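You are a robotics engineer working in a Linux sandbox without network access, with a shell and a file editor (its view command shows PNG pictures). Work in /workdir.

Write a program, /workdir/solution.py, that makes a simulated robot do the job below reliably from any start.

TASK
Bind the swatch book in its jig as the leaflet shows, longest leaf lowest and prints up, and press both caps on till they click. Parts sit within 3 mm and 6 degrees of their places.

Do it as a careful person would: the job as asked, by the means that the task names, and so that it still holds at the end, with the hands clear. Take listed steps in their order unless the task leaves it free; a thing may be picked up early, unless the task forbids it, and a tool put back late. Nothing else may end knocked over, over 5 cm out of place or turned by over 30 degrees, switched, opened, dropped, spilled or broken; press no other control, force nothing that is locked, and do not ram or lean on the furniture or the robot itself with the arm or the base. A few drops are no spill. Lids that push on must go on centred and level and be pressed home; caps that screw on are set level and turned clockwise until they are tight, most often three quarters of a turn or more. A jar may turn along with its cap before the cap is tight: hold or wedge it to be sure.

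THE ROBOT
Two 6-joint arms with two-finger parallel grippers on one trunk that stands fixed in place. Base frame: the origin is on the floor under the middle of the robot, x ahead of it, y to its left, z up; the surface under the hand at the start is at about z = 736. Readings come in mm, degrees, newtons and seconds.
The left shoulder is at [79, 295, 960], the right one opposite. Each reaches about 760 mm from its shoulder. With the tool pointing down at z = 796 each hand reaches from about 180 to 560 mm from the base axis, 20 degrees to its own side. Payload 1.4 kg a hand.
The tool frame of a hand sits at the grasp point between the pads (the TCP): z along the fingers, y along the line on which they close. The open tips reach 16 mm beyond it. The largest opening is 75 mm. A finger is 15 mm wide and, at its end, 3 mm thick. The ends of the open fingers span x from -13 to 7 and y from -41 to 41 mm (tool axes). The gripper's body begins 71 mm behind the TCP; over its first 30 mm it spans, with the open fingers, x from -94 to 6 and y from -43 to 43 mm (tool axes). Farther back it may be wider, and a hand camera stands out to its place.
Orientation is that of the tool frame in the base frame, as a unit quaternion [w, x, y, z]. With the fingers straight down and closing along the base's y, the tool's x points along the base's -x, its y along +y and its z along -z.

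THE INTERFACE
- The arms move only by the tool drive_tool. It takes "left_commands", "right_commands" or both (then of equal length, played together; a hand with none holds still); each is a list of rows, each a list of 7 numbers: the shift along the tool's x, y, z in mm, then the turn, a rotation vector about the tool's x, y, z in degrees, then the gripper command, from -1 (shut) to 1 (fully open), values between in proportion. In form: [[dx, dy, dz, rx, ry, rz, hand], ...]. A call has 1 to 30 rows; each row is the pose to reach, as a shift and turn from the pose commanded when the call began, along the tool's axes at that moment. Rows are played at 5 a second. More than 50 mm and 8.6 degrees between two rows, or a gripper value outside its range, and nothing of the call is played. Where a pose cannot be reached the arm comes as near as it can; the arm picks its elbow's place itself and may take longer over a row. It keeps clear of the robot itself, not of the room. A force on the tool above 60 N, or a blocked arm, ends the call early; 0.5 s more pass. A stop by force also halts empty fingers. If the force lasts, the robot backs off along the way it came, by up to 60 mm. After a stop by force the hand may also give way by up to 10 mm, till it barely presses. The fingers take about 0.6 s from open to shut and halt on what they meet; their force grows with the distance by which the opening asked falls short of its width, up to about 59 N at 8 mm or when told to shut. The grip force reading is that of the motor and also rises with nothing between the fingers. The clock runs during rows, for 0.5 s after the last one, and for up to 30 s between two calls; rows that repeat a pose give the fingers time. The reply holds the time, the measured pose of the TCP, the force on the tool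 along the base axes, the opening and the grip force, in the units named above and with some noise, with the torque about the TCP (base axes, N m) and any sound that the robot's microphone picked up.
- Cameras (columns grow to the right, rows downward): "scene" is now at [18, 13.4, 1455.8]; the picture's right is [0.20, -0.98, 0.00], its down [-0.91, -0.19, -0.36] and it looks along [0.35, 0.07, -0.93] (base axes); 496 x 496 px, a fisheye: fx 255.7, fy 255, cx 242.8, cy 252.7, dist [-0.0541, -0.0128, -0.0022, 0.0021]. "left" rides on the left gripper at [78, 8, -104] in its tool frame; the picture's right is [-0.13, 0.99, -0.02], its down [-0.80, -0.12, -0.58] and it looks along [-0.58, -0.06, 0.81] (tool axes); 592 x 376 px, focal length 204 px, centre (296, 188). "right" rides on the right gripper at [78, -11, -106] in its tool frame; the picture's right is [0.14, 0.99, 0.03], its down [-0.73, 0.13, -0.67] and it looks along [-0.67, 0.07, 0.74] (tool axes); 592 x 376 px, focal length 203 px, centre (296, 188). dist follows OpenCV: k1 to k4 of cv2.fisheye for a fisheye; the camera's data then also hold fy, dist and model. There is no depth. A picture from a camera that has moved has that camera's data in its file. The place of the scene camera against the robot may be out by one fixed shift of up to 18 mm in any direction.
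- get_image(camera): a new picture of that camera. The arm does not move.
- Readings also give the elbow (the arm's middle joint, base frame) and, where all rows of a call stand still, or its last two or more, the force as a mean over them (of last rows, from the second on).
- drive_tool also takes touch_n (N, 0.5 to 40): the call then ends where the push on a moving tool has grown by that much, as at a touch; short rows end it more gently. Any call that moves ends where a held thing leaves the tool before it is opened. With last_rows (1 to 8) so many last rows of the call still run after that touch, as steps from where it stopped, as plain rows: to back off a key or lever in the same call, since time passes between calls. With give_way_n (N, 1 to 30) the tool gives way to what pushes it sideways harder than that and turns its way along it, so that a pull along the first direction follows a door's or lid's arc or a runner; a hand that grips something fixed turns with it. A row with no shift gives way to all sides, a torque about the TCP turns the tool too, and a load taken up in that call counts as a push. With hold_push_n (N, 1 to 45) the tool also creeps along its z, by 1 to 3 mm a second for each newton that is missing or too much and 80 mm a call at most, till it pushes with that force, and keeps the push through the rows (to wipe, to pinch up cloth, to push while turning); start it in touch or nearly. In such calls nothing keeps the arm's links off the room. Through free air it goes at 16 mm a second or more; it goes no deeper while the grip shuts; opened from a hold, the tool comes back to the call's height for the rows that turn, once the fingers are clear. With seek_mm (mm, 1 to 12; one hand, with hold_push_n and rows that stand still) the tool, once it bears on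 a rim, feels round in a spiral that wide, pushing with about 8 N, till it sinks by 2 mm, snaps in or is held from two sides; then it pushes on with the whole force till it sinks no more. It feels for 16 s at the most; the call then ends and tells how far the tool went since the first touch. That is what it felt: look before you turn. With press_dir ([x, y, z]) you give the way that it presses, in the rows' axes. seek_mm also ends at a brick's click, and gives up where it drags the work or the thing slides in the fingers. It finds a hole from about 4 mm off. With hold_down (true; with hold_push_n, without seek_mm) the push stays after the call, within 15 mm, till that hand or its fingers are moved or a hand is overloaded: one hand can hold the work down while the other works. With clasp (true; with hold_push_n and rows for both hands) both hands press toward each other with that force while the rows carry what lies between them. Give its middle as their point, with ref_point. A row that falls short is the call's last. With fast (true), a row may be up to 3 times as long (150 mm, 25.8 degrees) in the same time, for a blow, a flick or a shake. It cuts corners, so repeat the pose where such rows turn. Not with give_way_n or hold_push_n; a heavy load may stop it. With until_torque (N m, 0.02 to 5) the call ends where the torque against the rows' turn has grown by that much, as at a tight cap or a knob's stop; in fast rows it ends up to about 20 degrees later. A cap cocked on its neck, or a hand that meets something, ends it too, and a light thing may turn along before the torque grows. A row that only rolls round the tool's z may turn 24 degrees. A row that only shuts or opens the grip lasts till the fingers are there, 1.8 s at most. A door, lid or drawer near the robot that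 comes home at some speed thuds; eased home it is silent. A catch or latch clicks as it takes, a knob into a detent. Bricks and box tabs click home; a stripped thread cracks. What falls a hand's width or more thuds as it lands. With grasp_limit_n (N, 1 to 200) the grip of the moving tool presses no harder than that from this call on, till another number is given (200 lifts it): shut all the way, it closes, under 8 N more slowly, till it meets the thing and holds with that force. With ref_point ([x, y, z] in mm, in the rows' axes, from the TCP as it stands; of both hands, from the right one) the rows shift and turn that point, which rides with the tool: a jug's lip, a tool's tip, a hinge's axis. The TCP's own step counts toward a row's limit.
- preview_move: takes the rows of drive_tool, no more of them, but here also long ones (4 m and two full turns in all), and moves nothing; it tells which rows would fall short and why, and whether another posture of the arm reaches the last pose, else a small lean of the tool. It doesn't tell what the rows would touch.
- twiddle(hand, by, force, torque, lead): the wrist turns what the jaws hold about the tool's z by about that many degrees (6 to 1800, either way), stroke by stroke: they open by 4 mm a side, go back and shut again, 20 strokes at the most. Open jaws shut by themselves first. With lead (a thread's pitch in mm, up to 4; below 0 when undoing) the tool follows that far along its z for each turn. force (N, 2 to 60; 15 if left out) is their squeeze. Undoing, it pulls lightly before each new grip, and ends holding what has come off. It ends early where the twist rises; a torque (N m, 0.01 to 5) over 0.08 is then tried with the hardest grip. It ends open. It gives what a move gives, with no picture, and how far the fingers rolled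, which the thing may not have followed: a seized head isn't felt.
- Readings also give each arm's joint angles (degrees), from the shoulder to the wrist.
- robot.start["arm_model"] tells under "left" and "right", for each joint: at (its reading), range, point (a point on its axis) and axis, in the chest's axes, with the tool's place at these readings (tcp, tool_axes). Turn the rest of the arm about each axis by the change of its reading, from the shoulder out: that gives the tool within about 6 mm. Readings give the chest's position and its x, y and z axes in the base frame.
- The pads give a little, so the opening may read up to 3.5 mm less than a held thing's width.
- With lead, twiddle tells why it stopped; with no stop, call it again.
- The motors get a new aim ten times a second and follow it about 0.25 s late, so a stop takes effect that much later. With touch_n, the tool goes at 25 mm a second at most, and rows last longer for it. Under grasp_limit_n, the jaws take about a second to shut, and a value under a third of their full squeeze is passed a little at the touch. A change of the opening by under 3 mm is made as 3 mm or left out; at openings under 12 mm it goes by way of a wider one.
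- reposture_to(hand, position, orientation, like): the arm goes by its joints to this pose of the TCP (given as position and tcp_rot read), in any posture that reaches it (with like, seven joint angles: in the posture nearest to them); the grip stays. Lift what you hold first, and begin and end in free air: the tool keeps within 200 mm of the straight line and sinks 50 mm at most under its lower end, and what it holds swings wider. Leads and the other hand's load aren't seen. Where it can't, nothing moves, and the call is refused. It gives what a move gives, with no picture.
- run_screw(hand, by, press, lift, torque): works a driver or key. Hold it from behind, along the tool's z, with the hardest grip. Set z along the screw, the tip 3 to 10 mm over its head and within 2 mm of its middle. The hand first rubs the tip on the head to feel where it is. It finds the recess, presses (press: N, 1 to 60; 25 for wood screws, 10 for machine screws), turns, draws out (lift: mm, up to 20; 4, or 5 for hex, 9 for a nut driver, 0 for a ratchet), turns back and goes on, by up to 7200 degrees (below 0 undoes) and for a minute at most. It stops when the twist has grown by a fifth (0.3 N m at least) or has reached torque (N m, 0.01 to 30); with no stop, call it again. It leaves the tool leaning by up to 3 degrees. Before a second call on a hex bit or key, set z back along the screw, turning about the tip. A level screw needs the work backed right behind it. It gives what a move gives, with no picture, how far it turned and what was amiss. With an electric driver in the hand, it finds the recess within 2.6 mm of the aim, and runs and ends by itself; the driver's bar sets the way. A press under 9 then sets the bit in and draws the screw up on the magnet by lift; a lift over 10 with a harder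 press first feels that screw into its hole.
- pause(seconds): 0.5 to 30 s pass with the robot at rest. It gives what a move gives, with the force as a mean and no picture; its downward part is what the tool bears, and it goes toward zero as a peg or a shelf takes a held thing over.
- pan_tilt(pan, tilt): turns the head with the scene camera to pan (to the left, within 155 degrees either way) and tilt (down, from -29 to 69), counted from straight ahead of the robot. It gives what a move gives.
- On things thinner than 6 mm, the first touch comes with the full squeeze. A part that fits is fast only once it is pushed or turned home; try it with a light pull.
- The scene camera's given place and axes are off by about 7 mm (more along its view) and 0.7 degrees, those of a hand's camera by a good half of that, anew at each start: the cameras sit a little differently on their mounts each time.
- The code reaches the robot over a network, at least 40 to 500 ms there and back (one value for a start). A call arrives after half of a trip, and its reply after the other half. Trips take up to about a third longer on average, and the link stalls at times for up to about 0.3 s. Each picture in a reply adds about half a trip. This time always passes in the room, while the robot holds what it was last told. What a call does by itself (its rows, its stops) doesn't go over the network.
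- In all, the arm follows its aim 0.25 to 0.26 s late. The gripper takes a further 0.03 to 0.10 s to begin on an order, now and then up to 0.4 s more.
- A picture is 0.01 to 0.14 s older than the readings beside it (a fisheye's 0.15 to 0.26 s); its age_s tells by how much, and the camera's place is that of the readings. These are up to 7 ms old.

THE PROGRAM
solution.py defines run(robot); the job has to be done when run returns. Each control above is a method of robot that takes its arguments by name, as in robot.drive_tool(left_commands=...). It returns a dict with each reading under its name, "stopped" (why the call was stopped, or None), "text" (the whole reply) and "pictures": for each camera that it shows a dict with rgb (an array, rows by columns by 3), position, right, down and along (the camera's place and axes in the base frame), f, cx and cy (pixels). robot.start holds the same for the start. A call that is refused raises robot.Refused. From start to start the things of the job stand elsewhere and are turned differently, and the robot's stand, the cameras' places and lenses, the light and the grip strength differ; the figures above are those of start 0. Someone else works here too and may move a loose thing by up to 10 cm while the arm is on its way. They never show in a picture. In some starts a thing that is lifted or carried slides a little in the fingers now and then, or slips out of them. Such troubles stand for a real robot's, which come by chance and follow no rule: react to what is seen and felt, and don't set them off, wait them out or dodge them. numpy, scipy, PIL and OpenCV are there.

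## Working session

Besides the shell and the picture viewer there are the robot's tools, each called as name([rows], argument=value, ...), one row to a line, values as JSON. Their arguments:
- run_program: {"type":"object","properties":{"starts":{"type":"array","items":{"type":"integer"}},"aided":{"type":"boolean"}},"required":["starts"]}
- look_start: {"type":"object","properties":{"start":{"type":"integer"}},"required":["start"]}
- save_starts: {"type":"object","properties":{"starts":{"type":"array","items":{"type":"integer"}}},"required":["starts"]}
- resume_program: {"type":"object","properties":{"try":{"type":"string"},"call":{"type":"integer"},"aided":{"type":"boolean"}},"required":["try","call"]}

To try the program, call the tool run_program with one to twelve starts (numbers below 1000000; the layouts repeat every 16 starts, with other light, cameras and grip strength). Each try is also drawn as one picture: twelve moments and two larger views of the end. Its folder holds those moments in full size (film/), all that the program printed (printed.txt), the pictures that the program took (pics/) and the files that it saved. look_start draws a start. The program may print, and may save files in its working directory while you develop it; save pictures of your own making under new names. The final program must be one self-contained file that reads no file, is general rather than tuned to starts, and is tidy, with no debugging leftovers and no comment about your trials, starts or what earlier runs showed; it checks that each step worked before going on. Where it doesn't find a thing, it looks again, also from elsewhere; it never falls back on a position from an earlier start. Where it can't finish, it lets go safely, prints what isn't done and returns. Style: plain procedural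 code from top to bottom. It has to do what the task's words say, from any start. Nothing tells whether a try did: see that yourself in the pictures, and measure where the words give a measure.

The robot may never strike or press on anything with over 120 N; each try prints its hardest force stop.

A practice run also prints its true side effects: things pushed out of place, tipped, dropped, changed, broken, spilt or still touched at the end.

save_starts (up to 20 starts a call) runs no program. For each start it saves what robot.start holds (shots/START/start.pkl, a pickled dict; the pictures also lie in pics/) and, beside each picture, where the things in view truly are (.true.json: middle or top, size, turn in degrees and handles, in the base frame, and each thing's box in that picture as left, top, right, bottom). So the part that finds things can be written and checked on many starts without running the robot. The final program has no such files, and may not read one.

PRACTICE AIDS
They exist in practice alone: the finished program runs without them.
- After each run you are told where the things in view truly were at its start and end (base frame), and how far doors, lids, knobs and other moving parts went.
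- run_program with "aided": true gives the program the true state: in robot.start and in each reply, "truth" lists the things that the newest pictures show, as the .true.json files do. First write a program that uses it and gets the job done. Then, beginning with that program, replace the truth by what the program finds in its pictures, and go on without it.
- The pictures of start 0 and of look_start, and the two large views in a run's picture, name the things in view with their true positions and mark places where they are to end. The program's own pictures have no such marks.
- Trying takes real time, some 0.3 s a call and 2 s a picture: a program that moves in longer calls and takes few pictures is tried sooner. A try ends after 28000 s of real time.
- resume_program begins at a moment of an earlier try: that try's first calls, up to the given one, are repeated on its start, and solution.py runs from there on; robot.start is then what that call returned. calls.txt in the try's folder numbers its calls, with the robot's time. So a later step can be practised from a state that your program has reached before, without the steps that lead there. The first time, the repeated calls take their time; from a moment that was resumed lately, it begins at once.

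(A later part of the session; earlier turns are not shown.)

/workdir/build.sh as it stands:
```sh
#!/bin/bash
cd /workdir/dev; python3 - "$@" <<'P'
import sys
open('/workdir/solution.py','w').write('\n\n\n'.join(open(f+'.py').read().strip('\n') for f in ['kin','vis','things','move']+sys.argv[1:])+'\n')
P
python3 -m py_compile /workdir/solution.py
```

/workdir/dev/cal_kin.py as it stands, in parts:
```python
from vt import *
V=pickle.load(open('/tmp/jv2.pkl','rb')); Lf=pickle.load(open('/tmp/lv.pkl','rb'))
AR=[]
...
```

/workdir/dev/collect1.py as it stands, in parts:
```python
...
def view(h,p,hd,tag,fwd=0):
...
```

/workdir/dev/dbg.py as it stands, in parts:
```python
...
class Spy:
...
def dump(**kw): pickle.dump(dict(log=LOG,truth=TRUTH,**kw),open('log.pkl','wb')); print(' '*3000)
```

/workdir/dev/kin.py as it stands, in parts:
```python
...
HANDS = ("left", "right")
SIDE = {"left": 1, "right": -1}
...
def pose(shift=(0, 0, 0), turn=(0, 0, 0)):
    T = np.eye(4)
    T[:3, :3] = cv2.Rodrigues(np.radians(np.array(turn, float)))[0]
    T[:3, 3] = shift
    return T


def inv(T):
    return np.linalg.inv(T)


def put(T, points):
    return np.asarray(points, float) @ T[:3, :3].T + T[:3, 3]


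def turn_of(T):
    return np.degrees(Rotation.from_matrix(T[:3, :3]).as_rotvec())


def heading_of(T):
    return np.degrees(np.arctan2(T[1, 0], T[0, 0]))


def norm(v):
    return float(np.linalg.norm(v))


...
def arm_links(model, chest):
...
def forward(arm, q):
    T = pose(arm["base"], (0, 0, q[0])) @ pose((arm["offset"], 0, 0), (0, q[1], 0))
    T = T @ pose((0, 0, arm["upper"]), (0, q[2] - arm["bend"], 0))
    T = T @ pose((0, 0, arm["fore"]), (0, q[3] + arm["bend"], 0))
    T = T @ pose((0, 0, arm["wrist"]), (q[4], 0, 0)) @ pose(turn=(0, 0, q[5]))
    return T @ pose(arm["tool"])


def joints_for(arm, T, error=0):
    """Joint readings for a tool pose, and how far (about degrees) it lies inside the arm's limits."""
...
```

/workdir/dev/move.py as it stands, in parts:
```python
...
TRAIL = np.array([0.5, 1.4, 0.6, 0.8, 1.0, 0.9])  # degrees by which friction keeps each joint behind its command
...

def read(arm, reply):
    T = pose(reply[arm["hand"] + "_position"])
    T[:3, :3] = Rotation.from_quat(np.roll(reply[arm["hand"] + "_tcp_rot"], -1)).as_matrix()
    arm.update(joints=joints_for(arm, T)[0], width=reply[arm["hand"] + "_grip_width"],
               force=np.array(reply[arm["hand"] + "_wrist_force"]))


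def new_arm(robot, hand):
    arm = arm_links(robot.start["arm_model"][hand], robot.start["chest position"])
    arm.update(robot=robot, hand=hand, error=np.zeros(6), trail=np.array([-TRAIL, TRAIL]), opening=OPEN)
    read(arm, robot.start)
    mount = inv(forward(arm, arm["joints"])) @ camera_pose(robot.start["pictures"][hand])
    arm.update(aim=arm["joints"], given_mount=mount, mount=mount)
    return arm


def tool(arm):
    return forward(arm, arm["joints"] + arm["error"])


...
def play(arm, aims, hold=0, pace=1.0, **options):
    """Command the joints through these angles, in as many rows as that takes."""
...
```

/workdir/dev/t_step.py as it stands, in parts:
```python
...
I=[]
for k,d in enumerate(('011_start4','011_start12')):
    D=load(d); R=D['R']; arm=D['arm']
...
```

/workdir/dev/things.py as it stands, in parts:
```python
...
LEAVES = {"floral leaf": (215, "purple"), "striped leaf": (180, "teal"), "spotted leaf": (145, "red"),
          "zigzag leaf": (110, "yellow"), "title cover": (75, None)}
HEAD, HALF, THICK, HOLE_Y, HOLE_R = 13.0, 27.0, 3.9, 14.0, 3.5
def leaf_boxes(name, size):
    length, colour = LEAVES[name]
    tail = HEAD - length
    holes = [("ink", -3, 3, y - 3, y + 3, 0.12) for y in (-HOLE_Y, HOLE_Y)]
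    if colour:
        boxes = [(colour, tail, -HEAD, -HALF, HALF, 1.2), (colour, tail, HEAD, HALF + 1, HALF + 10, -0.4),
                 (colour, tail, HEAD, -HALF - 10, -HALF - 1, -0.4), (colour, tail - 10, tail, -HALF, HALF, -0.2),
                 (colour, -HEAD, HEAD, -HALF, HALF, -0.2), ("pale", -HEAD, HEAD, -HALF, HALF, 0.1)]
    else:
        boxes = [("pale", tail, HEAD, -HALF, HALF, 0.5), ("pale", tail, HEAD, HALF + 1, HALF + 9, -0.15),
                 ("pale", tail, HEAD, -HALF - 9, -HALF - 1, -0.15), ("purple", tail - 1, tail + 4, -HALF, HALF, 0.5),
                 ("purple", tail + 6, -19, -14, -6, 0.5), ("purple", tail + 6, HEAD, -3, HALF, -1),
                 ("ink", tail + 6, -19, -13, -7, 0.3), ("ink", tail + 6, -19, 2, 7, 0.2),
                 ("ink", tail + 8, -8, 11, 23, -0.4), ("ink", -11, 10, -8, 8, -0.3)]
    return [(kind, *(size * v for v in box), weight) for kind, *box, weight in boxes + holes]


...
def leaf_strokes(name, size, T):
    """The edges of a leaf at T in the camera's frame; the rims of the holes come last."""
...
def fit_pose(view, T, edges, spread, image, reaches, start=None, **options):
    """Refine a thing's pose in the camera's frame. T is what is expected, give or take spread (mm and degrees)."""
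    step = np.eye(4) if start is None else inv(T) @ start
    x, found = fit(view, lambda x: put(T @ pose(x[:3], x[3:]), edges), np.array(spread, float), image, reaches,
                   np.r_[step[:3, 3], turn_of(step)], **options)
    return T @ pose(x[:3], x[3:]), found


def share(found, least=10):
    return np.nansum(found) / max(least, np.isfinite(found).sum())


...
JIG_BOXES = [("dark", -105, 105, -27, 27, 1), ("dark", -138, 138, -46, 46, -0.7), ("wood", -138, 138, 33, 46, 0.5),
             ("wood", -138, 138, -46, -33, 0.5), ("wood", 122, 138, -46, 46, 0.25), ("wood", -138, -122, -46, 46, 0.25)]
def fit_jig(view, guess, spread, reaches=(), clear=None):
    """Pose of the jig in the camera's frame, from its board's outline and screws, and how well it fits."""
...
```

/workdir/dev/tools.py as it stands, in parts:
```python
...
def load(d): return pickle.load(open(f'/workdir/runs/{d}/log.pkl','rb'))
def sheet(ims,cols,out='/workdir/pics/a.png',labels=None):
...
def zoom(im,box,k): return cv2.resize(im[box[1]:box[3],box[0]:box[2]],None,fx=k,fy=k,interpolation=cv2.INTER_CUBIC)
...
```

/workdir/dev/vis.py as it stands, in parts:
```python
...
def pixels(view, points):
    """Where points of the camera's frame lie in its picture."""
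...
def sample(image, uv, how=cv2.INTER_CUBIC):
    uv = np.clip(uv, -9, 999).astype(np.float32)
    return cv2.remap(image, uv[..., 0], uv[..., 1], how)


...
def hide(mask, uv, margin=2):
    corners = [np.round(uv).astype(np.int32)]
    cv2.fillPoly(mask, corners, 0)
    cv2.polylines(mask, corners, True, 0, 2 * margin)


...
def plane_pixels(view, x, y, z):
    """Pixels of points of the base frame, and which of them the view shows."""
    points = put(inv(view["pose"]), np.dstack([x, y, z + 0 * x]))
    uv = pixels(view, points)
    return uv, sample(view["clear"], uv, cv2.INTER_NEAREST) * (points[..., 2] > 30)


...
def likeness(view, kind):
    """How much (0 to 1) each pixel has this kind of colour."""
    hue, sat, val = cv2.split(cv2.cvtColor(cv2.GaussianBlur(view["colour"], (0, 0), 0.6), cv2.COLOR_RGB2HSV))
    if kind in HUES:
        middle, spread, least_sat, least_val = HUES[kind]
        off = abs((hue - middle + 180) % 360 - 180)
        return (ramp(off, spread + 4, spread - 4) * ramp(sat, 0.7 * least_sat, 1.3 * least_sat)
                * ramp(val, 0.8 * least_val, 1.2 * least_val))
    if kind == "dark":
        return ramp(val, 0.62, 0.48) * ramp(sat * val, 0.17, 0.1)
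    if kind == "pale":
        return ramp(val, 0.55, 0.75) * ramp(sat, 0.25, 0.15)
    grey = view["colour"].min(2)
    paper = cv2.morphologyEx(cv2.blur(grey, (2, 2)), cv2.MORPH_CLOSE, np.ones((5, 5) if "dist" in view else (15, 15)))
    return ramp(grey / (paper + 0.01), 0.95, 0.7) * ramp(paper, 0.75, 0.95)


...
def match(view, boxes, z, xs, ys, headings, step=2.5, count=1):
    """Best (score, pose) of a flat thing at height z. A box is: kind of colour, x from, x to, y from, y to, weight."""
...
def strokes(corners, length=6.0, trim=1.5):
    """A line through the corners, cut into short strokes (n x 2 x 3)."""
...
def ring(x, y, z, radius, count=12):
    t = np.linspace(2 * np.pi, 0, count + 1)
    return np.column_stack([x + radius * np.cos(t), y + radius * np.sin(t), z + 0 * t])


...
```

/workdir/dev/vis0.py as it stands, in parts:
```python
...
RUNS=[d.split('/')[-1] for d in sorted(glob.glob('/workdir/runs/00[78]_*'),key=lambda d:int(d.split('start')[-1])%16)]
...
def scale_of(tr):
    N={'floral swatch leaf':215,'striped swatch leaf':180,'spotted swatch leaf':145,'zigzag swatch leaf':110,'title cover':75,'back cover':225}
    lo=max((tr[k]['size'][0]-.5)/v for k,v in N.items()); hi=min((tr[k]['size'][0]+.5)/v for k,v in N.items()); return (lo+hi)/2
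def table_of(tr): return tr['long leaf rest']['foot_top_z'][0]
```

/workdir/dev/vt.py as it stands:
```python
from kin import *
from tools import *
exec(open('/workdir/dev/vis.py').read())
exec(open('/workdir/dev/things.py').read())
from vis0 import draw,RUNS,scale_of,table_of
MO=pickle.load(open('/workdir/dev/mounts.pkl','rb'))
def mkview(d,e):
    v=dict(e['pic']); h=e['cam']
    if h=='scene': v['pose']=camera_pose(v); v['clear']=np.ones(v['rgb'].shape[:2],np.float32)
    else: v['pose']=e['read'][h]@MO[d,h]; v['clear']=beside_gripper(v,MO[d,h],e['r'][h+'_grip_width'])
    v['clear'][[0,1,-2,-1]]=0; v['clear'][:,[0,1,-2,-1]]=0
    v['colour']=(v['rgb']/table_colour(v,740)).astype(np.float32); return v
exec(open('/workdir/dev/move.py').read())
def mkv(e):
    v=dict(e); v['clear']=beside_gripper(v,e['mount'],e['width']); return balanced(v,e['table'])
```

View /workdir/pics/a.png

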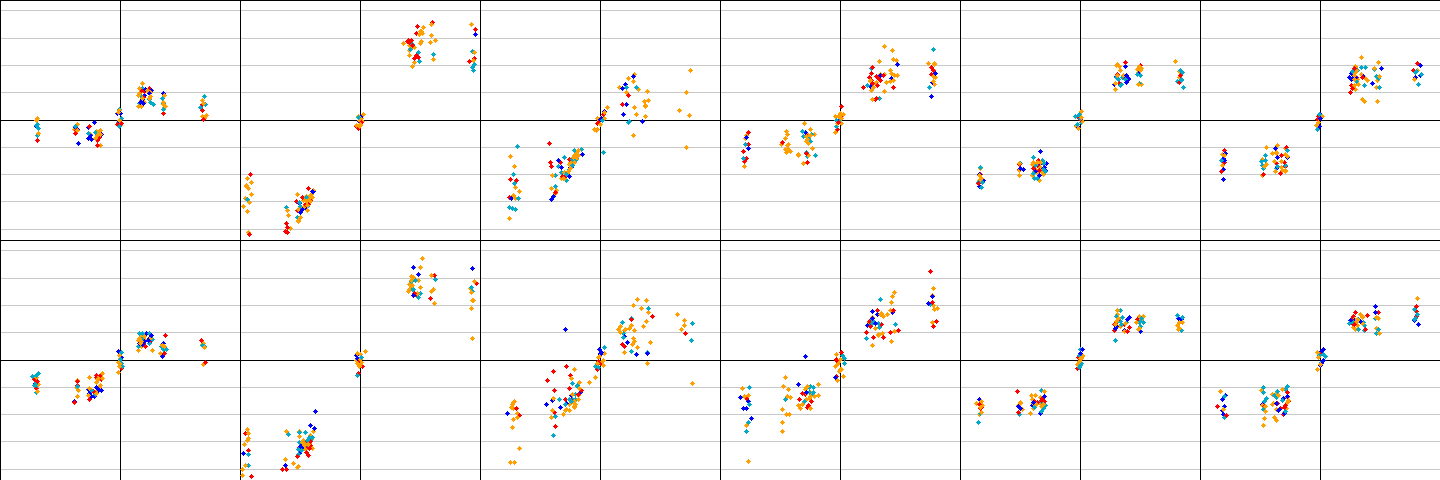

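```bash
cd /workdir/dev && python3 - <<'E'
s=open('move.py').read()
a=s.index('def read('); b=s.index('def new_arm')
s=s[:a]+'''def read(arm, reply):
    hand = arm["hand"]
    swing, lift, _, elbow, pitch, lean, roll = reply[hand + "_joint angles"]
    arm["joints"] = np.array([-SIDE[hand] * swing, lift, elbow, pitch, SIDE[hand] * (90 - lean), -SIDE[hand] * roll])
    arm.update(width=reply[hand + "_grip_width"], force=np.array(reply[hand + "_wrist_force"]))


'''+s[b:]
open('move.py','w').write(s)
from vt import *
for st in (0,1,2,5):
    S=pickle.load(open(f'/workdir/shots/{st}/start.pkl','rb'))
    for h in HANDS:
        arm=arm_links(S['arm_model'][h],S['chest position']); arm['hand']=h; read(arm,S); T=pose(S[h+'_position']); T[:3,:3]=Rotation.from_quat(np.roll(S[h+'_tcp_rot'],-1)).as_matrix()
        print(h,arm['joints']-joints_for(arm,T)[0],(forward(arm,arm['joints'])-T)[:3,3],turn_of(T@pose(turn=(0,180,0))),S[h+'_wrist_force'],S[h+'_torque'])
E
cat > exp3.py <<'E'
def down(p,hd): return pose(p,(0,0,hd))@pose(turn=(180,0,0))
def go(arm,T,hold=0):
    q,r=joints_for(arm,T,arm['error']); assert r>0
    return play(arm,np.linspace(arm['joints'],q,int(abs(q-arm['joints']).max()/5)+2)[1:],hold)
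def run(robot):
    robot=Spy(robot); arms=[new_arm(robot,h) for h in HANDS]; arm=arms[0]; R=[]
    for a in arms: go(a,down([200,500*SIDE[a['hand']],960],180+55*SIDE[a['hand']]))
    go(arm,down([450,150,830],90)@pose(turn=(0,12,0)),8)
    for js in([1,0],[2,4],[3,5]):
        e=np.zeros(6); e[js]=1
        for sg in(1,-1):
            play(arm,[arm['joints']],2); q0=arm['joints']; o=[]
            for k in range(24): play(arm,[q0+sg*e*(TRAIL*.5+.1*k)],0); o.append((arm['joints']-q0)*sg)
            for j in js: print('j',j+1,sg,*np.round(np.array(o)[:,j]*10).astype(int))
    TR=np.array([.35,1.4,.6,.65,.8,.75])
    for rows in(3,6,12):
      for k in range(8):
        T0=tool(arm); dz=8*(-1)**(k+1); q0=arm['joints']; dq=joints_for(arm,pose((0,0,dz))@T0)[0]-q0; pre=TR*np.sign(dq)*(abs(dq)>.05)
        play(arm,[q0+pre*f for f in(.5,.8,.9)]+[q0+pre+dq*(1-np.cos(np.pi*f))/2 for f in np.linspace(0,1,rows+1)[1:]],3)
        print(rows,dz,(tool(arm)-T0)[:3,3].round(1),(arm['aim']-arm['joints'])[1:4].round(1),end='\n' if k%2 else ' ')
    print(dq)
    dump()
E
../build.sh dbg exp3
```

```text
left [-0.14  0.08 -0.08  0.05  0.01 -0.  ] [-0.05 -0.75 -0.06] [ 0.34 -0.34 -0.46] [-0.1, 1.3, 0.7] [0.03, -0.01, -0.03]
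right [-0.07 -0.02 -0.01  0.04 -0.04 -0.03] [ 0.12 -0.31  0.18] [-0.23 -0.11  1.15] [0.0, -0.7, 0.3] [0.0, -0.03, 0.01]
left [ 0.07 -0.15  0.12 -0.01  0.01  0.16] [-0.61 -0.07  0.15] [0.11 0.46 0.69] [1.0, 0.5, 0.5] [0.02, -0.04, -0.01]
right [ 0.07 -0.   -0.04 -0.03  0.07  0.05] [0.34 0.03 0.14] [ 0.23  1.49 -0.92] [1.1, -0.5, 0.1] [0.06, -0.02, 0.0]
left [ 0.04 -0.09  0.03  0.05  0.12  0.06] [-0.3  -0.24  0.25] [ 1.03  0.11 -1.37] [1.3, -1.2, -0.4] [0.03, -0.02, -0.02]
right [ 0.01 -0.03  0.02 -0.01 -0.01  0.02] [-0.    0.12  0.06] [-0.    1.15 -0.69] [1.1, 0.0, 0.0] [0.03, 0.04, -0.02]
left [-0.    0.    0.07 -0.05  0.03 -0.06] [-0.16 -0.14 -0.3 ] [ 0.23 -0.23 -1.26] [-0.8, -0.2, -0.4] [0.0, 0.01, 0.0]
right [ 0.07  0.01 -0.03  0.    0.01 -0.02] [-0.21  0.3   0.03] [0.57 0.57 0.8 ] [-0.4, 0.7, -0.7] [0.02, -0.02, -0.01]
```

run_program(starts=[4], aided=true)

```text
start 4: the program ran to its end; ended at 217 s after 178 calls; force stops 0; side effects: none; picture: runs/012_start4/film.png
truly, at the start (base frame, mm): floral swatch leaf middle [495.0, 236.0, 767.0], turned -95.0 degrees; striped swatch leaf middle [393.0, -297.0, 768.0], turned 93.0 degrees; spotted swatch leaf middle [590.0, 228.0, 767.0], turned -95.0 degrees; zigzag swatch leaf middle [394.0, 226.0, 767.0], turned -91.0 degrees; title cover middle [482.0, -295.0, 768.0], turned -87.0 degrees; post cap middle [417.0, -444.0, 752.0], turned 65.0 degrees; post cap middle [551.0, -132.0, 752.0], turned -157.0 degrees; short leaf rest middle [439.0, -295.0, 755.0], turned -87.0 degrees; long leaf rest middle [495.0, 236.0, 755.0], turned -95.0 degrees
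truly, at the end (base frame, mm): floral swatch leaf middle [495.0, 237.0, 767.0], turned -94.0 degrees; striped swatch leaf middle [393.0, -297.0, 768.0], turned 93.0 degrees; zigzag swatch leaf middle [394.0, 226.0, 767.0], turned -91.0 degrees; title cover middle [482.0, -295.0, 768.0], turned -87.0 degrees; post cap middle [417.0, -444.0, 752.0], turned 65.0 degrees; post cap middle [551.0, -132.0, 752.0], turned -157.0 degrees; long leaf rest middle [495.0, 236.0, 755.0], turned -95.0 degrees; back cover middle [488.0, -7.0, 772.0], turned -91.0 degrees; short leaf rest middle [439.0, -295.0, 755.0], turned -87.0 degrees; leaflet middle [781.0, -7.0, 882.0], turned -94.0 degrees
```

```bash
cd /workdir && cut -c1-400 runs/012_start4/printed.txt | grep -v '^ *$'
```

```text
j 2 1 1 1 1 1 1 1 1 1 2 2 2 2 3 3 10 10 10 12 12 14 14 16 16 19
j 1 1 1 2 2 2 2 2 3 4 5 6 7 8 9 10 10 11 14 15 15 16 17 18 19 20
j 2 -1 1 1 1 0 1 1 1 1 1 1 1 1 1 1 1 2 3 3 3 3 4 7 8 10
j 1 -1 2 2 2 2 3 4 5 5 5 8 8 10 11 12 12 13 13 14 15 17 17 20 21 21
j 3 1 0 0 0 0 1 6 6 6 6 7 7 7 8 11 13 13 13 17 17 17 19 19 23 24
j 5 1 0 0 1 1 1 1 3 4 4 4 4 6 7 7 9 10 10 11 13 13 13 19 19 19
j 3 -1 0 0 0 1 1 1 5 5 5 5 6 6 8 12 13 13 16 16 16 16 17 17 18 19
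j 5 -1 0 0 0 1 1 1 1 3 3 3 7 8 8 8 10 10 11 11 12 12 16 16 16 19
j 4 1 1 1 1 1 1 1 2 2 2 11 11 11 11 11 12 12 12 12 16 16 16 16 19 20
j 6 1 1 1 1 1 1 1 4 5 5 5 7 8 8 8 11 13 13 13 14 15 15 15 17 18
j 4 -1 0 0 0 0 1 1 2 3 3 3 5 6 8 9 9 14 14 14 14 16 16 17 19 20
j 6 -1 1 1 1 1 1 1 3 5 5 5 6 7 9 9 9 11 11 12 12 15 16 16 19 19
3 -8 [ 0.5 -0.3 -7.9] [ 1.4  0.7 -0.6] 3 8 [-2.2  1.3  4.8] [-1.9 -0.7  0.4]
3 -8 [ 0.6 -0.4 -7.5] [ 1.4  0.8 -0.7] 3 8 [-1.8  1.9  5. ] [-2.  -0.5  0.2]
3 -8 [ 0.4 -0.3 -7.9] [ 1.4  0.7 -0.6] 3 8 [-2.6  1.6  3.2] [-1.9 -1.1  0.8]
3 -8 [-0.2  0.  -8.1] [ 1.3  0.7 -0.8] 3 8 [-2.2  1.3  4.5] [-1.9 -0.7  0.5]
6 -8 [ 0.3 -1.  -7.9] [ 1.3  0.8 -0.7] 6 8 [-2.9  1.7  4.3] [-1.9 -0.8  0.4]
6 -8 [ 0.5 -0.3 -7.1] [ 1.5  0.7 -0.7] 6 8 [-2.6  1.5  4.3] [-1.9 -0.8  0.5]
6 -8 [ 0.7 -0.5 -8.3] [ 1.3  0.8 -0.6] 6 8 [-1.7  1.   4.5] [-2.  -0.6  0.5]
6 -8 [ 0.4 -0.3 -8. ] [ 1.2  1.  -0.9] 6 8 [-2.4  1.4  4.8] [-2.  -0.6  0.3]
12 -8 [ 0.3 -0.1 -8.4] [ 1.2  0.8 -0.8] 12 8 [-2.5  1.4  3.5] [-2.  -0.8  0.7]
12 -8 [ 0.1 -0.1 -6.2] [ 1.5  0.8 -1. ] 12 8 [-2.4  1.7  4.2] [-2.  -0.7  0.5]
12 -8 [-1.2  0.4 -6.5] [ 1.4  0.8 -1.3] 12 8 [-0.2  0.1  4.4] [-2.  -0.4  0.8]
12 -8 [-0.8  0.4 -7.5] [ 1.5  0.5 -0.8] 12 8 [-1.6  0.9  3.7] [-2.1 -0.6  0.7]
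[ 0.   -0.85 -0.35  1.2  -0.    0.  ]
```

```bash
cd /workdir/dev
python3 - <<'E'
from vt import *
arm=load('011_start4')['arm']
q=np.array([-34.4,42.1,102,36.8,1.4,-14.5]); a=joints_for(arm,pose([330,100,680],(0,0,160))@pose(turn=(180,0,0)))[0]
T=forward(arm,q); J=np.array([np.r_[(X-T)[:3,3]/1000,np.radians(turn_of(X@inv(T)))]/np.radians(.01) for X in [forward(arm,q+.01*e) for e in np.eye(6)]]); tau=-J@[-3.85,5.69,41.68,-.36,.01,.06]
print(a-q,tau,tau/np.radians(a-q))
I=[];L=[]
for d in RUNS:
    D=load(d); caps=[t for k,t in D['truth'].items() if k[0]=='cap']
    for e in D['log']:
        if e['tag']=='cap':
            v=mkview(d,e); uv=pixels(v,put(inv(v['pose']),[c['centre'] for c in caps])); c=uv[np.argmin(np.linalg.norm(uv-[296,130],axis=1))].astype(int).clip(40,330)
            I.append(zoom(v['rgb'],(c[0]-32,c[1]-32,c[0]+32,c[1]+32),3)); L.append(d[9:])
sheet(I,8,labels=L)
E
```

```text
[ -0.24   9.88   3.17 -13.95  -1.4   -0.14] [-0.83 12.33  3.7  -3.26 -0.51 -0.09] [200.34  71.54  66.88  13.4   20.95  38.06]
```

View /workdir/pics/a.png

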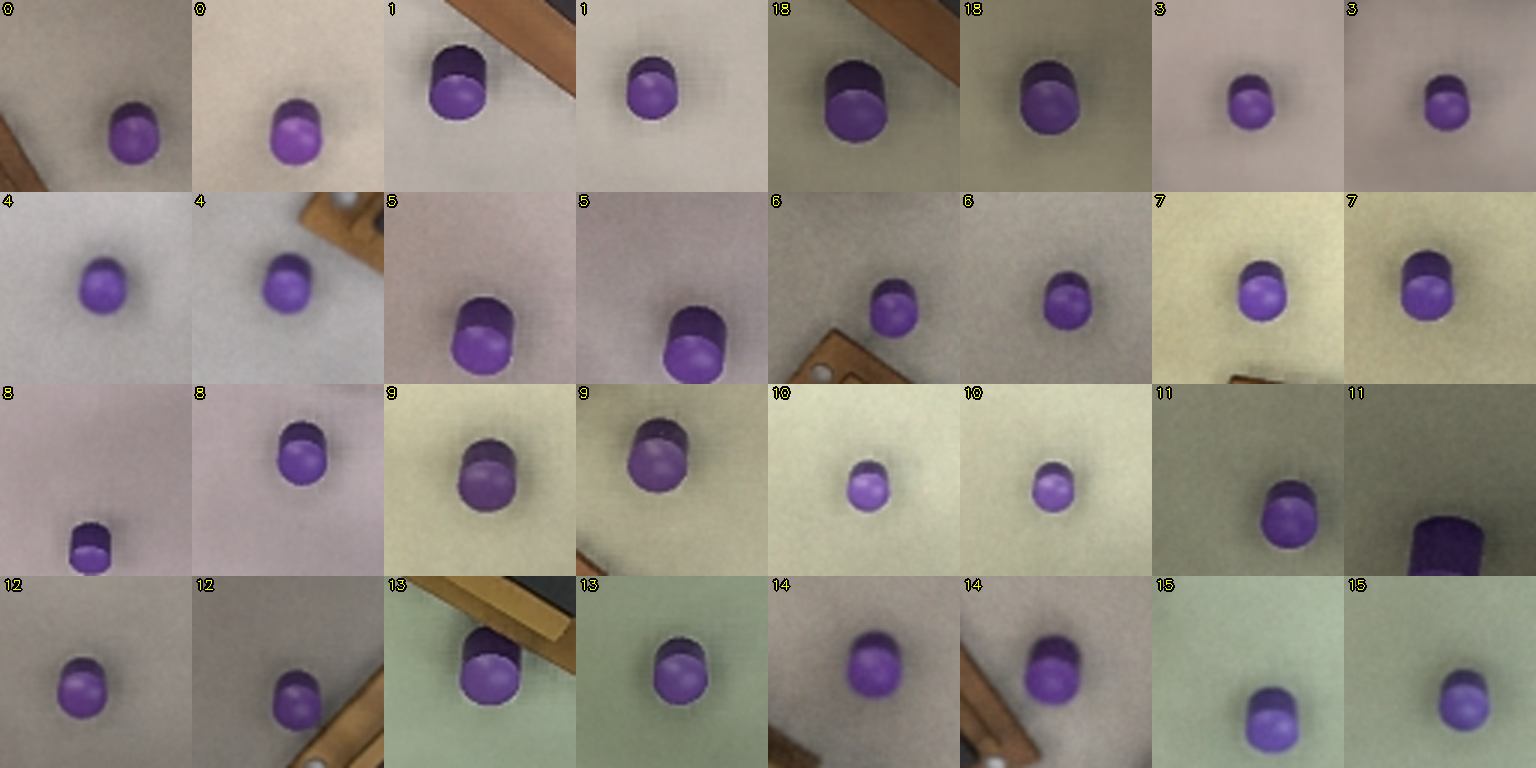

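```bash
cd /workdir/dev && cat >> things.py <<'E'


# A cap's frame lies in the middle of its mouth, z toward its domed top.
CAP_R, CAP_SIDE, CAP_TOP = 8.0, 12.0, 14.0
CAP_BOXES = [("purple", -7, 7, -7, 7, 1.3), ("purple", -24, 24, -24, 24, -2)]


def drum(T, radii, heights):
    """The silhouette of a round thing that stands at T in the camera's frame."""
    points = np.concatenate([ring(0, 0, z, radius, 16)[1:] for radius, z in zip(radii, heights)])
    seen = put(T, points)
    hull = cv2.convexHull((seen[:, :2] / seen[:, 2:]).astype(np.float32), returnPoints=False)[:, 0]
    return strokes(points[[*hull, hull[0]]], 4, 0)


def fit_cap(view, size, guess, spread, reaches):
    purple = cv2.GaussianBlur(likeness(view, "purple"), (0, 0), 1)
    shape = [size * CAP_R] * 2, (0, size * CAP_SIDE)
    T = fit_pose(view, guess, drum(guess, *shape), spread, purple, reaches)[0]
    T, found = fit_pose(view, guess, drum(T, *shape), spread, view["colour"], (2, 1.5), T)
    return T, share(found) * sample(purple, pixels(view, put(T, [[(0, 0, size * CAP_SIDE)]])))[0, 0]
E
cat > t_scene.py <<'E'
from vt import *
from multiprocessing import Pool
cv2.setNumThreads(1)
def one(d):
    D=load(d); tr=D['truth']; s=scale_of(tr); tb=table_of(tr); v=mkview(d,D['log'][0]); b=tr['back cover']
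    (sc,T),(sc2,_)=match(v,JIG_BOXES,748,(250,700),(-350,350),range(0,180,3),3,2)
    A,q=fit_jig(v,inv(v['pose'])@T,(10,10,15,.5,.5,4),(4,2)); sh=np.r_[b['centre'][:2],tb+6]-(v['pose']@A)[:3,3]; v['pose']=pose(sh)@v['pose']
    o='%s jig %.2f %.2f q%.2f %s|'%(d[9:],sc,sc2,q,sh.round())
    for t in tr.values():
        n=t['name'].replace(' swatch','')
        if n not in LEAVES: continue
        f=match(v,leaf_boxes(n,s),tb+20,(150,800),(-650,650),range(0,360,6),2.5,8)
        e=[norm((put(T,[s*(13-LEAVES[n][0]/2),0,0])-t['centre'])[:2]) for _,T in f]; oth=[a for (a,_),x in zip(f,e) if x>100]+[0]
        o+=' %s %.2f/%.2f %d %d|'%(n[:2],f[0][0],oth[0],e[0],(heading_of(f[0][1])-t['yaw'])%360-180)
    caps=np.array([t['centre'][:2] for k,t in tr.items() if k[0]=='cap'])
    for a,T in match(v,CAP_BOXES,tb+8,(150,850),(-650,650),[0],2,4): o+=' %.2f:%d'%(a,np.linalg.norm(caps-T[:2,3],axis=1).min())
    return o
with Pool(2) as p: print('\n'.join(p.map(one,RUNS)))
E
time python3 t_scene.py
```

```text
0 jig 1.48 1.28 q0.89 [ 3. -2. -7.]| fl 0.97/0.00 4 3| st 1.16/0.00 2 4| sp 0.99/0.00 8 -8| zi 1.02/0.00 9 3| ti 1.08/1.08 628 141| 0.94:4 0.94:5 0.66:247 0.43:444
1 jig 1.83 1.47 q1.00 [-1.  9. -6.]| fl 1.11/0.00 3 -2| st 1.13/0.00 23 -178| sp 0.99/0.00 2 -2| zi 1.16/0.00 3 -2| ti 1.00/1.00 670 120| 0.80:2 0.69:1 0.59:307 0.50:265
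18 jig 1.83 1.44 q0.97 [ 16.   6. -19.]| fl 1.17/0.00 2 1| st 1.21/0.00 0 2| sp 1.03/0.51 10 7| zi 0.92/0.46 3 3| ti 1.11/1.11 791 160| 0.99:1 0.98:1 0.93:227 0.86:311
3 jig 1.98 1.55 q0.99 [ -5.   2. -14.]| fl 0.97/0.00 7 0| st 1.16/0.00 5 0| sp 1.04/0.00 6 0| zi 1.13/0.00 9 -2| ti 0.90/0.90 727 133| 0.89:5 0.87:4 0.81:259 0.74:216
4 jig 1.87 1.44 q0.90 [  6.   2. -19.]| fl 1.01/0.00 3 -1| st 1.14/0.00 4 -3| sp 1.10/0.00 2 -1| zi 1.14/0.00 6 1| ti 1.05/1.05 438 -123| 0.95:1 0.90:2 0.67:189 0.65:179
5 jig 1.61 1.34 q0.99 [ -1.   3. -19.]| fl 0.95/0.00 2 2| st 1.23/0.00 1 0| sp 0.90/0.00 1 -4| zi 0.98/0.00 3 -4| ti 1.03/1.03 740 120| 0.89:1 0.87:1 0.78:107 0.72:136
6 jig 1.78 1.50 q0.99 [ 4. -5. -9.]| fl 0.97/0.00 5 -2| st 1.16/0.00 5 -1| sp 1.06/0.00 5 -2| zi 1.04/0.00 8 1| ti 0.97/0.97 581 -104| 0.93:4 0.88:7 0.66:209 0.63:288
7 jig 1.81 1.54 q1.00 [  2.   1. -12.]| fl 1.13/0.00 3 0| st 1.17/0.00 0 1| sp 1.15/0.00 4 0| zi 1.21/0.00 4 -3| ti 1.07/1.07 628 91| 0.94:1 0.88:4 0.88:296 0.81:437
8 jig 1.87 1.51 q0.98 [ -6.  -2. -13.]| fl 1.02/0.00 2 0| st 1.18/0.00 1 0| sp 1.07/0.00 1 0| zi 1.04/0.00 2 0| ti 0.96/0.96 711 -31| 0.80:2 0.78:3 0.53:280 0.47:803
9 jig 1.82 1.46 q0.98 [  8.  10. -17.]| fl 1.11/0.00 2 -3| st 1.29/0.00 2 -1| sp 1.20/0.51 2 -3| zi 1.24/0.51 3 -3| ti 1.08/1.08 591 163| 0.94:1 0.82:3 0.81:368 0.71:369
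10 jig 1.97 1.53 q0.98 [ -2.  -5. -13.]| fl 1.14/0.00 5 -3| st 1.23/0.00 1 -3| sp 1.16/0.00 5 -3| zi 1.21/0.00 4 1| ti 1.06/1.06 604 112| 0.94:2 0.92:383 0.89:2 0.86:537
11 jig 1.77 1.34 q0.95 [ 10. -12.  -5.]| fl 1.12/0.00 8 1| st 1.19/0.00 10 2| sp 1.14/0.00 8 1| zi 1.22/0.00 6 2| ti 1.03/1.03 615 -70| 0.98:8 0.89:6 0.77:91 0.61:247
12 jig 1.84 1.47 q0.95 [-15.  -7.  -6.]| fl 1.01/0.00 1 0| st 1.12/0.00 1 3| sp 0.95/0.51 2 0| zi 1.00/0.50 5 6| ti 1.08/1.08 622 59| 0.83:1 0.82:5 0.64:139 0.54:221
13 jig 1.93 1.52 q0.92 [  2.   0. -12.]| fl 1.13/0.00 0 2| st 1.15/0.00 3 2| sp 1.02/0.00 4 2| zi 1.15/0.00 4 1| ti 0.94/0.94 608 27| 0.89:1 0.71:2 0.61:277 0.57:196
14 jig 1.80 1.37 q0.92 [  6. -17. -17.]| fl 1.13/0.00 2 2| st 1.29/0.00 3 2| sp 1.15/0.00 1 -4| zi 1.23/0.00 1 2| ti 0.97/0.97 424 -135| 0.96:1 0.96:2 0.84:351 0.70:433
15 jig 1.56 1.31 q0.93 [ 5. 19. -6.]| fl 1.13/0.00 14 -2| st 1.24/0.00 14 -1| sp 0.99/0.00 11 -2| zi 1.11/0.00 14 -2| ti 1.10/1.10 668 -24| 0.99:15 0.91:18 0.82:185 0.79:172
real	1m2.288s
user	2m2.250s
sys	0m0.521s
```

```bash
cd /workdir/dev && cat > /tmp/v.py <<'E'
import sys; sys.path.insert(0,'/workdir/dev')
from vt import *
I=[];I2=[];L=[];L2=[]
def crop(v,c,z):
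    y,x=np.meshgrid(c[1]-np.arange(-95,95,1.),c[0]-np.arange(-95,95,1.)); uv,_=plane_pixels(v,x,y,z); return sample(v['colour'],uv)*170
for d in RUNS:
    D=load(d); tr=D['truth']; tb=table_of(tr); v=mkview(d,D['log'][0])
    I.append(crop(v,tr['title cover']['centre'],tb+30)); L.append(d[9:])
    caps=np.array([t['centre'][:2] for k,t in tr.items() if k[0]=='cap'])
    for a,T in match(v,CAP_BOXES,tb+18,(150,850),(-650,650),[0],2,4):
        if np.linalg.norm(caps-T[:2,3],axis=1).min()>40: I2.append(crop(v,T[:2,3],tb+18)); L2.append('%.2f %d %d'%(a,*T[:2,3])); break
sheet(I+I2,8,labels=L+L2)
E
python3 /tmp/v.py
```

```text
(no output)
```

View /workdir/pics/a.png

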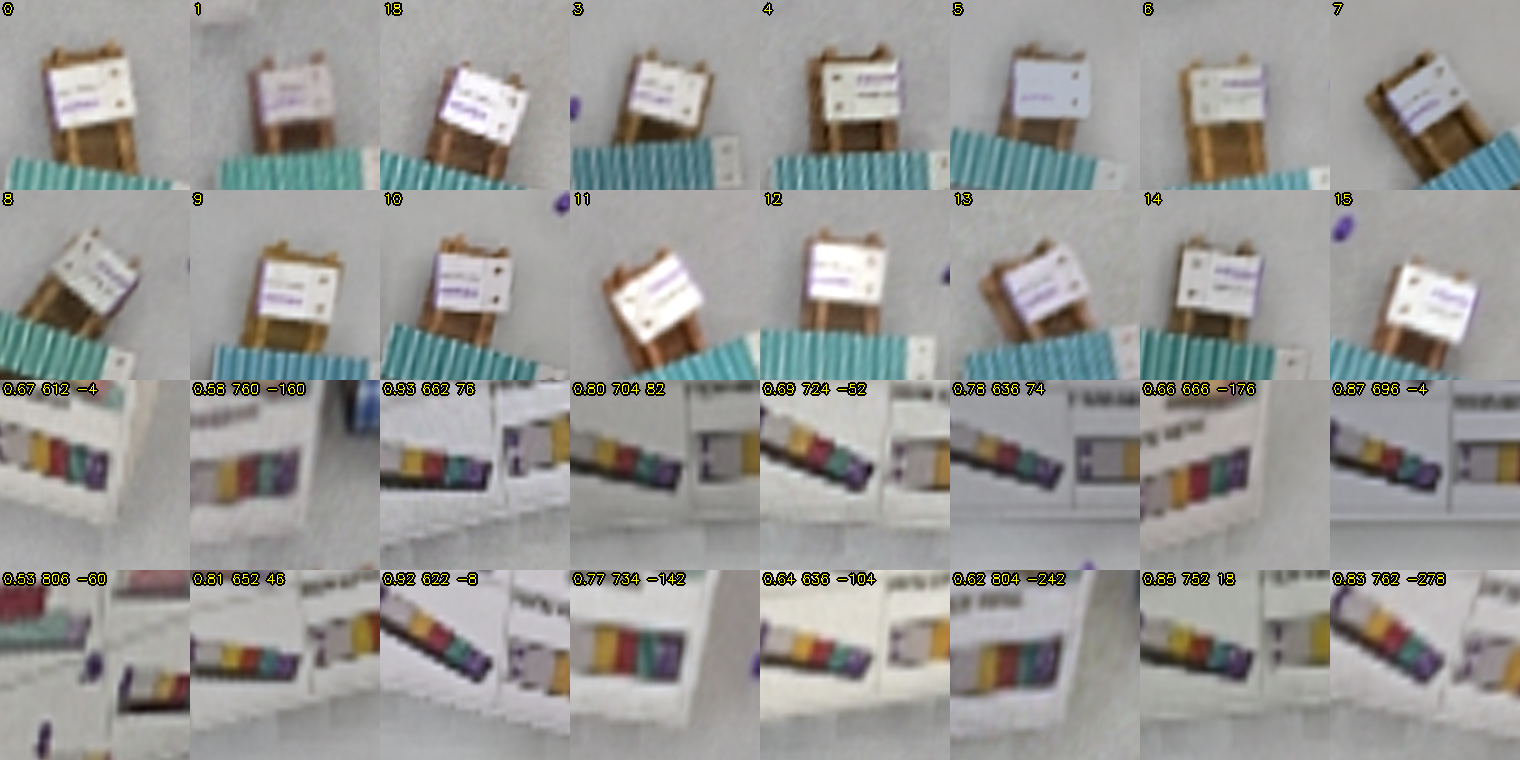

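```bash
cd /workdir/dev && python3 - <<'E'
s=open('things.py').read()
s=s.replace('[("pale", tail, HEAD, -HALF, HALF, 0.5),','[("pale", tail, HEAD, -HALF, HALF, 0.5), ("coloured", tail + 4, HEAD, -HALF, HALF, -1),')
s+='''

def leaflet_outline(view, table, heading):
    """The part of the table's plane that the leaflet hides, found by its two small pictures of the bound book."""
    x, y = np.meshgrid(np.arange(350, 950, 3.0), np.arange(-500, 500, 3.0))
    uv, _ = plane_pixels(view, x, y, table)
    near = [cv2.dilate(cv2.blur(sample(likeness(view, kind), uv), (3, 3)), np.ones((13, 13))) for kind in ("red", "teal")]
    near = np.min(near, 0)
    points = np.dstack([x, y])[near > max(0.1, near.max() / 3)]
    if not len(points):
        return None
    spread, axes = np.linalg.eigh(np.cov(points.T, bias=True))
    if spread[1] > 30**2:
        heading = np.degrees(np.arctan2(*axes[::-1, 1])) % 180
    corners = [(-140, 55, 0), (280, 55, 0), (380, -500, 0), (-200, -500, 0)]
    return put(pose((*(points.min(0) + points.max(0)) / 2, table), (0, 0, heading)), corners)
'''
open('things.py','w').write(s)
s=open('vis.py').read()
s=s.replace('''    grey = view["colour"].min(2)
    paper''','''    if kind == "coloured":
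        return 1 - likeness(view, "pale")
    grey = view["colour"].min(2)
    paper''')
open('vis.py','w').write(s)
s=open('t_scene.py').read()
s=s.replace("    o='%s jig","    lo=leaflet_outline(v,tb,90); hide(v['clear'],pixels(v,put(inv(v['pose']),strokes([*lo,lo[0]],50)[:,0])))\n    y,x=np.meshgrid(np.arange(500,-500,-4.),np.arange(900,400,-4.)); uv,seen=plane_pixels(v,x,y,tb); im=sample(v['colour'],uv)*(110+70*seen[...,None])\n    o='%s jig")
s=s.replace("if n not in LEAVES","if n!='title cover'").replace("return o","return o,im").replace("print('\\n'.join(p.map(one,RUNS)))","R=p.map(one,RUNS)\nprint('\\n'.join(r[0] for r in R)); sheet([r[1] for r in R],4)")
open('t_scene.py','w').write(s)
E
python3 t_scene.py | sed 's/jig.*\]|//'
```

```text
0  ti 0.86/0.86 641 159| 0.94:4 0.94:5 0.43:444 0.41:426
1  ti 0.75/0.75 672 120| 0.80:2 0.69:1 0.38:309 0.34:400
18  ti 0.86/0.86 793 160| 0.99:1 0.98:1 0.39:496 0.36:501
3  ti 0.71/0.71 736 157| 0.89:5 0.87:4 0.43:598 0.37:438
4  ti 0.83/0.83 611 -63| 0.95:1 0.90:2 0.40:444 0.37:438
5  ti 0.82/0.82 740 120| 0.89:1 0.87:1 0.39:487 0.37:471
6  ti 0.73/0.73 587 -86| 0.93:4 0.88:7 0.38:484 0.35:325
7  ti 0.83/0.83 630 91| 0.94:1 0.88:4 0.37:471 0.37:891
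8  ti 0.77/0.77 714 -31| 0.80:2 0.78:3 0.47:803 0.40:526
9  ti 0.83/0.83 593 163| 0.94:1 0.82:3 0.39:467 0.35:445
10  ti 0.82/0.82 615 136| 0.94:2 0.89:2 0.38:690 0.35:537
11  ti 0.78/0.78 618 -70| 0.98:8 0.89:6 0.37:357 0.34:328
12  ti 0.79/0.79 737 131| 0.83:1 0.82:5 0.34:567 0.29:407
13  ti 0.67/0.67 775 135| 0.89:1 0.71:2 0.31:494 0.29:321
14  ti 0.75/0.75 602 3| 0.96:1 0.96:2 0.41:644 0.37:233
15  ti 0.86/0.86 670 -24| 0.99:15 0.91:18 0.41:385 0.37:358
```

View /workdir/pics/a.png

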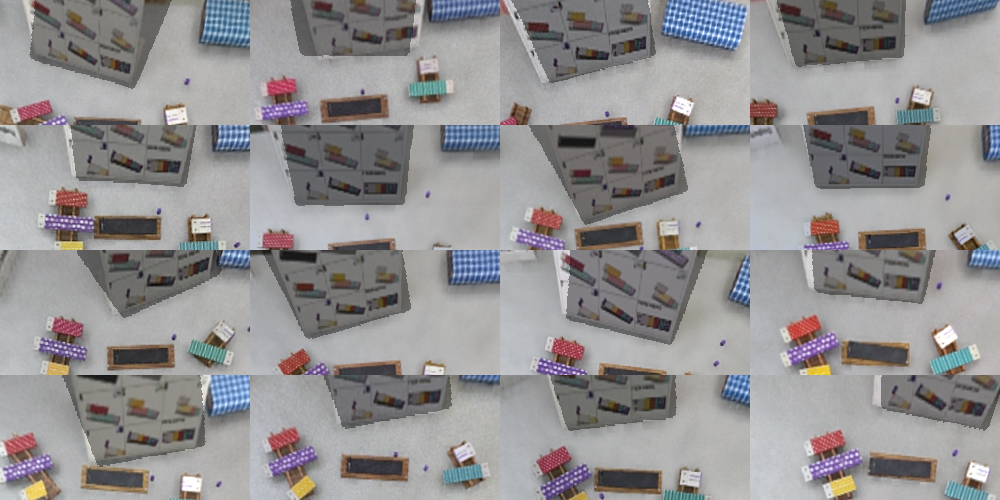

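```bash
cd /workdir/dev && python3 - <<'E'
s=open('things.py').read()
a=s.index('        boxes = [("pale", tail'); b=s.index('    return [(kind')
s=s[:a]+'''        boxes = [("pale", tail, HEAD, -HALF, HALF, 0.5), ("coloured", tail + 6, HEAD - 4, 4 - HALF, HALF - 4, -1),
                 ("pale", tail, HEAD, HALF + 1, HALF + 9, -0.2), ("pale", tail, HEAD, -HALF - 9, -HALF - 1, -0.2),
                 ("purple", tail - 1, tail + 4, -HALF, HALF, 0.5), ("purple", tail - 14, tail - 4, -HALF, HALF, -1),
                 ("purple", tail + 6, -19, -14, -6, 0.5), ("purple", tail + 6, HEAD, -3, HALF, -1),
                 ("ink", tail + 6, -19, -13, -7, 0.3), ("ink", tail + 6, -19, 2, 7, 0.2),
                 ("ink", tail + 8, -8, 11, 23, -0.4), ("ink", -11, 10, -8, 8, -0.3)]
'''+s[b:]
open('things.py','w').write(s)
E
python3 t_scene.py | sed 's/jig.*\]|//' | cut -d'|' -f1 | paste - - - -
time python3 t_leaf.py
```

```text
0  ti 0.75/0.51 7 3	1  ti 0.43/0.43 662 66	18  ti 0.59/0.53 1 -2	3  ti 0.47/0.46 5 0
4  ti 0.75/0.55 5 3	5  ti 0.56/0.56 730 78	6  ti 0.54/0.54 581 -122	7  ti 0.66/0.54 1 0
8  ti 0.51/0.49 3 -1	9  ti 0.78/0.51 0 1	10  ti 0.76/0.53 0 -2	11  ti 0.63/0.46 9 2
12  ti 0.52/0.52 726 95	13  ti 0.54/0.45 0 3	14  ti 0.62/0.46 4 3	15  ti 0.50/0.50 660 -72
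floral leaf [0.78 0.85 0.92 0.97]
striped leaf [0.66 0.73 0.95 1.  ]
spotted leaf [0.74 0.81 0.96 1.  ]
zigzag leaf [0.38 0.62 0.94 1.  ]
title cover [0.67 0.69 0.9  1.  ]
0 zigzag leaf [1.   0.73] [ 1.07 -3.5  -8.17 -2.63  7.09  5.  ] [-0.45  1.67 -2.04] [ 5.7  -8.32 -2.07]
18 zigzag leaf [0.88 0.78] [ 2.11 11.19 -3.44 -2.44 29.82 25.  ] [-1.15  3.01 -5.99] [-1.63  2.59  0.83]
3 zigzag leaf [0.71 0.91] [ 1.44  2.57  0.15 -0.18  1.09  0.  ] [-0.56  0.95  5.54] [-8.98 -1.98  0.24]
4 zigzag leaf [0.84 0.69] [-2.12 -2.8  -1.85  0.95  4.71  0.  ] [-0.12  0.64 -1.76] [-3.56 -0.71  0.34]
6 zigzag leaf [0.71 0.72] [-2.33 -1.31 -8.6  -0.71  7.95  0.  ] [-1.14 -1.9   0.34] [-2.59 -3.95 -0.22]
8 zigzag leaf [0.38 0.62] [ 0.52 -0.39 -3.76  1.47  5.6   0.  ] [17.46  3.03  5.21] [-5.72  6.84  3.02]
8 title cover [0.74 1.  ] [-3.1   2.76 -4.58 -1.32  4.71  0.  ] [ 1.49 -7.6  -3.15] [ 1.5   2.5  -0.54]
9 floral leaf [0.97 0.92] [ 3.63  1.22  1.77 -1.64  3.77  0.  ] [-2.78  5.2  -1.3 ] [ 0.78  0.2  -0.04]
9 spotted leaf [0.99 0.98] [ 5.31  1.19  1.65 -1.63  4.92  0.  ] [-3.45  4.18 -0.57] [-0.46  0.12 -0.39]
10 striped leaf [0.9  0.94] [-0.68  4.68 -0.31 -1.84  0.85  0.  ] [-1.51 -0.32 -3.38] [0.36 4.13 0.18]
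14 spotted leaf [0.96 0.95] [16.13 -0.5   5.11  0.42  5.2   0.  ] [-1.74  4.62 -0.99] [-0.02  0.08 -0.22]
14 title cover [0.69 0.75] [ 1.   -2.28 -1.27 -2.64  4.55  0.  ] [ 0.04 -1.54  0.01] [ 2.45 -1.09  0.13]
15 zigzag leaf [0.49 0.55] [-5.42  0.48 -9.51  1.12 10.22  0.  ] [-2.04 -0.   -0.1 ] [-0.91  1.49 -0.36]
15 striped leaf [0.75 0.69] [ 3.9  -1.93 -0.78  1.77  4.53  0.  ] [-181.35    2.04   -2.57] [  -1.44   -0.24 -179.63]
real	0m55.852s
user	1m47.157s
sys	0m2.388s
```

```bash
cd /workdir/dev && cat > /tmp/v.py <<'E'
import sys; sys.path.insert(0,'/workdir/dev')
from vt import *
R=pickle.load(open('/tmp/lv.pkl','rb')); I=[];L=[]
for r in sorted(R,key=lambda r:r['q'])[:10]:
    v=r['v']; A=inv(v['pose'])@r['T']; E=pixels(v,put(A,leaf_strokes(r['name'],r['s'],A))); c=E.reshape(-1,2).mean(0).astype(int); o=(c[0]-55,max(0,c[1]-70))
    im=zoom(v['rgb'],(*o,o[0]+110,o[1]+150),3)
    for p in E.mean(1): cv2.circle(im,tuple((((p-o+.5)*3-.5)*16).astype(int).tolist()),18,(0,255,0),-1,cv2.LINE_AA,4)
    I.append(im);L.append(r['d'][4:]+' %.2f'%r['q'])
sheet(I,5,labels=L)
E
python3 /tmp/v.py
```

```text
(no output)
```

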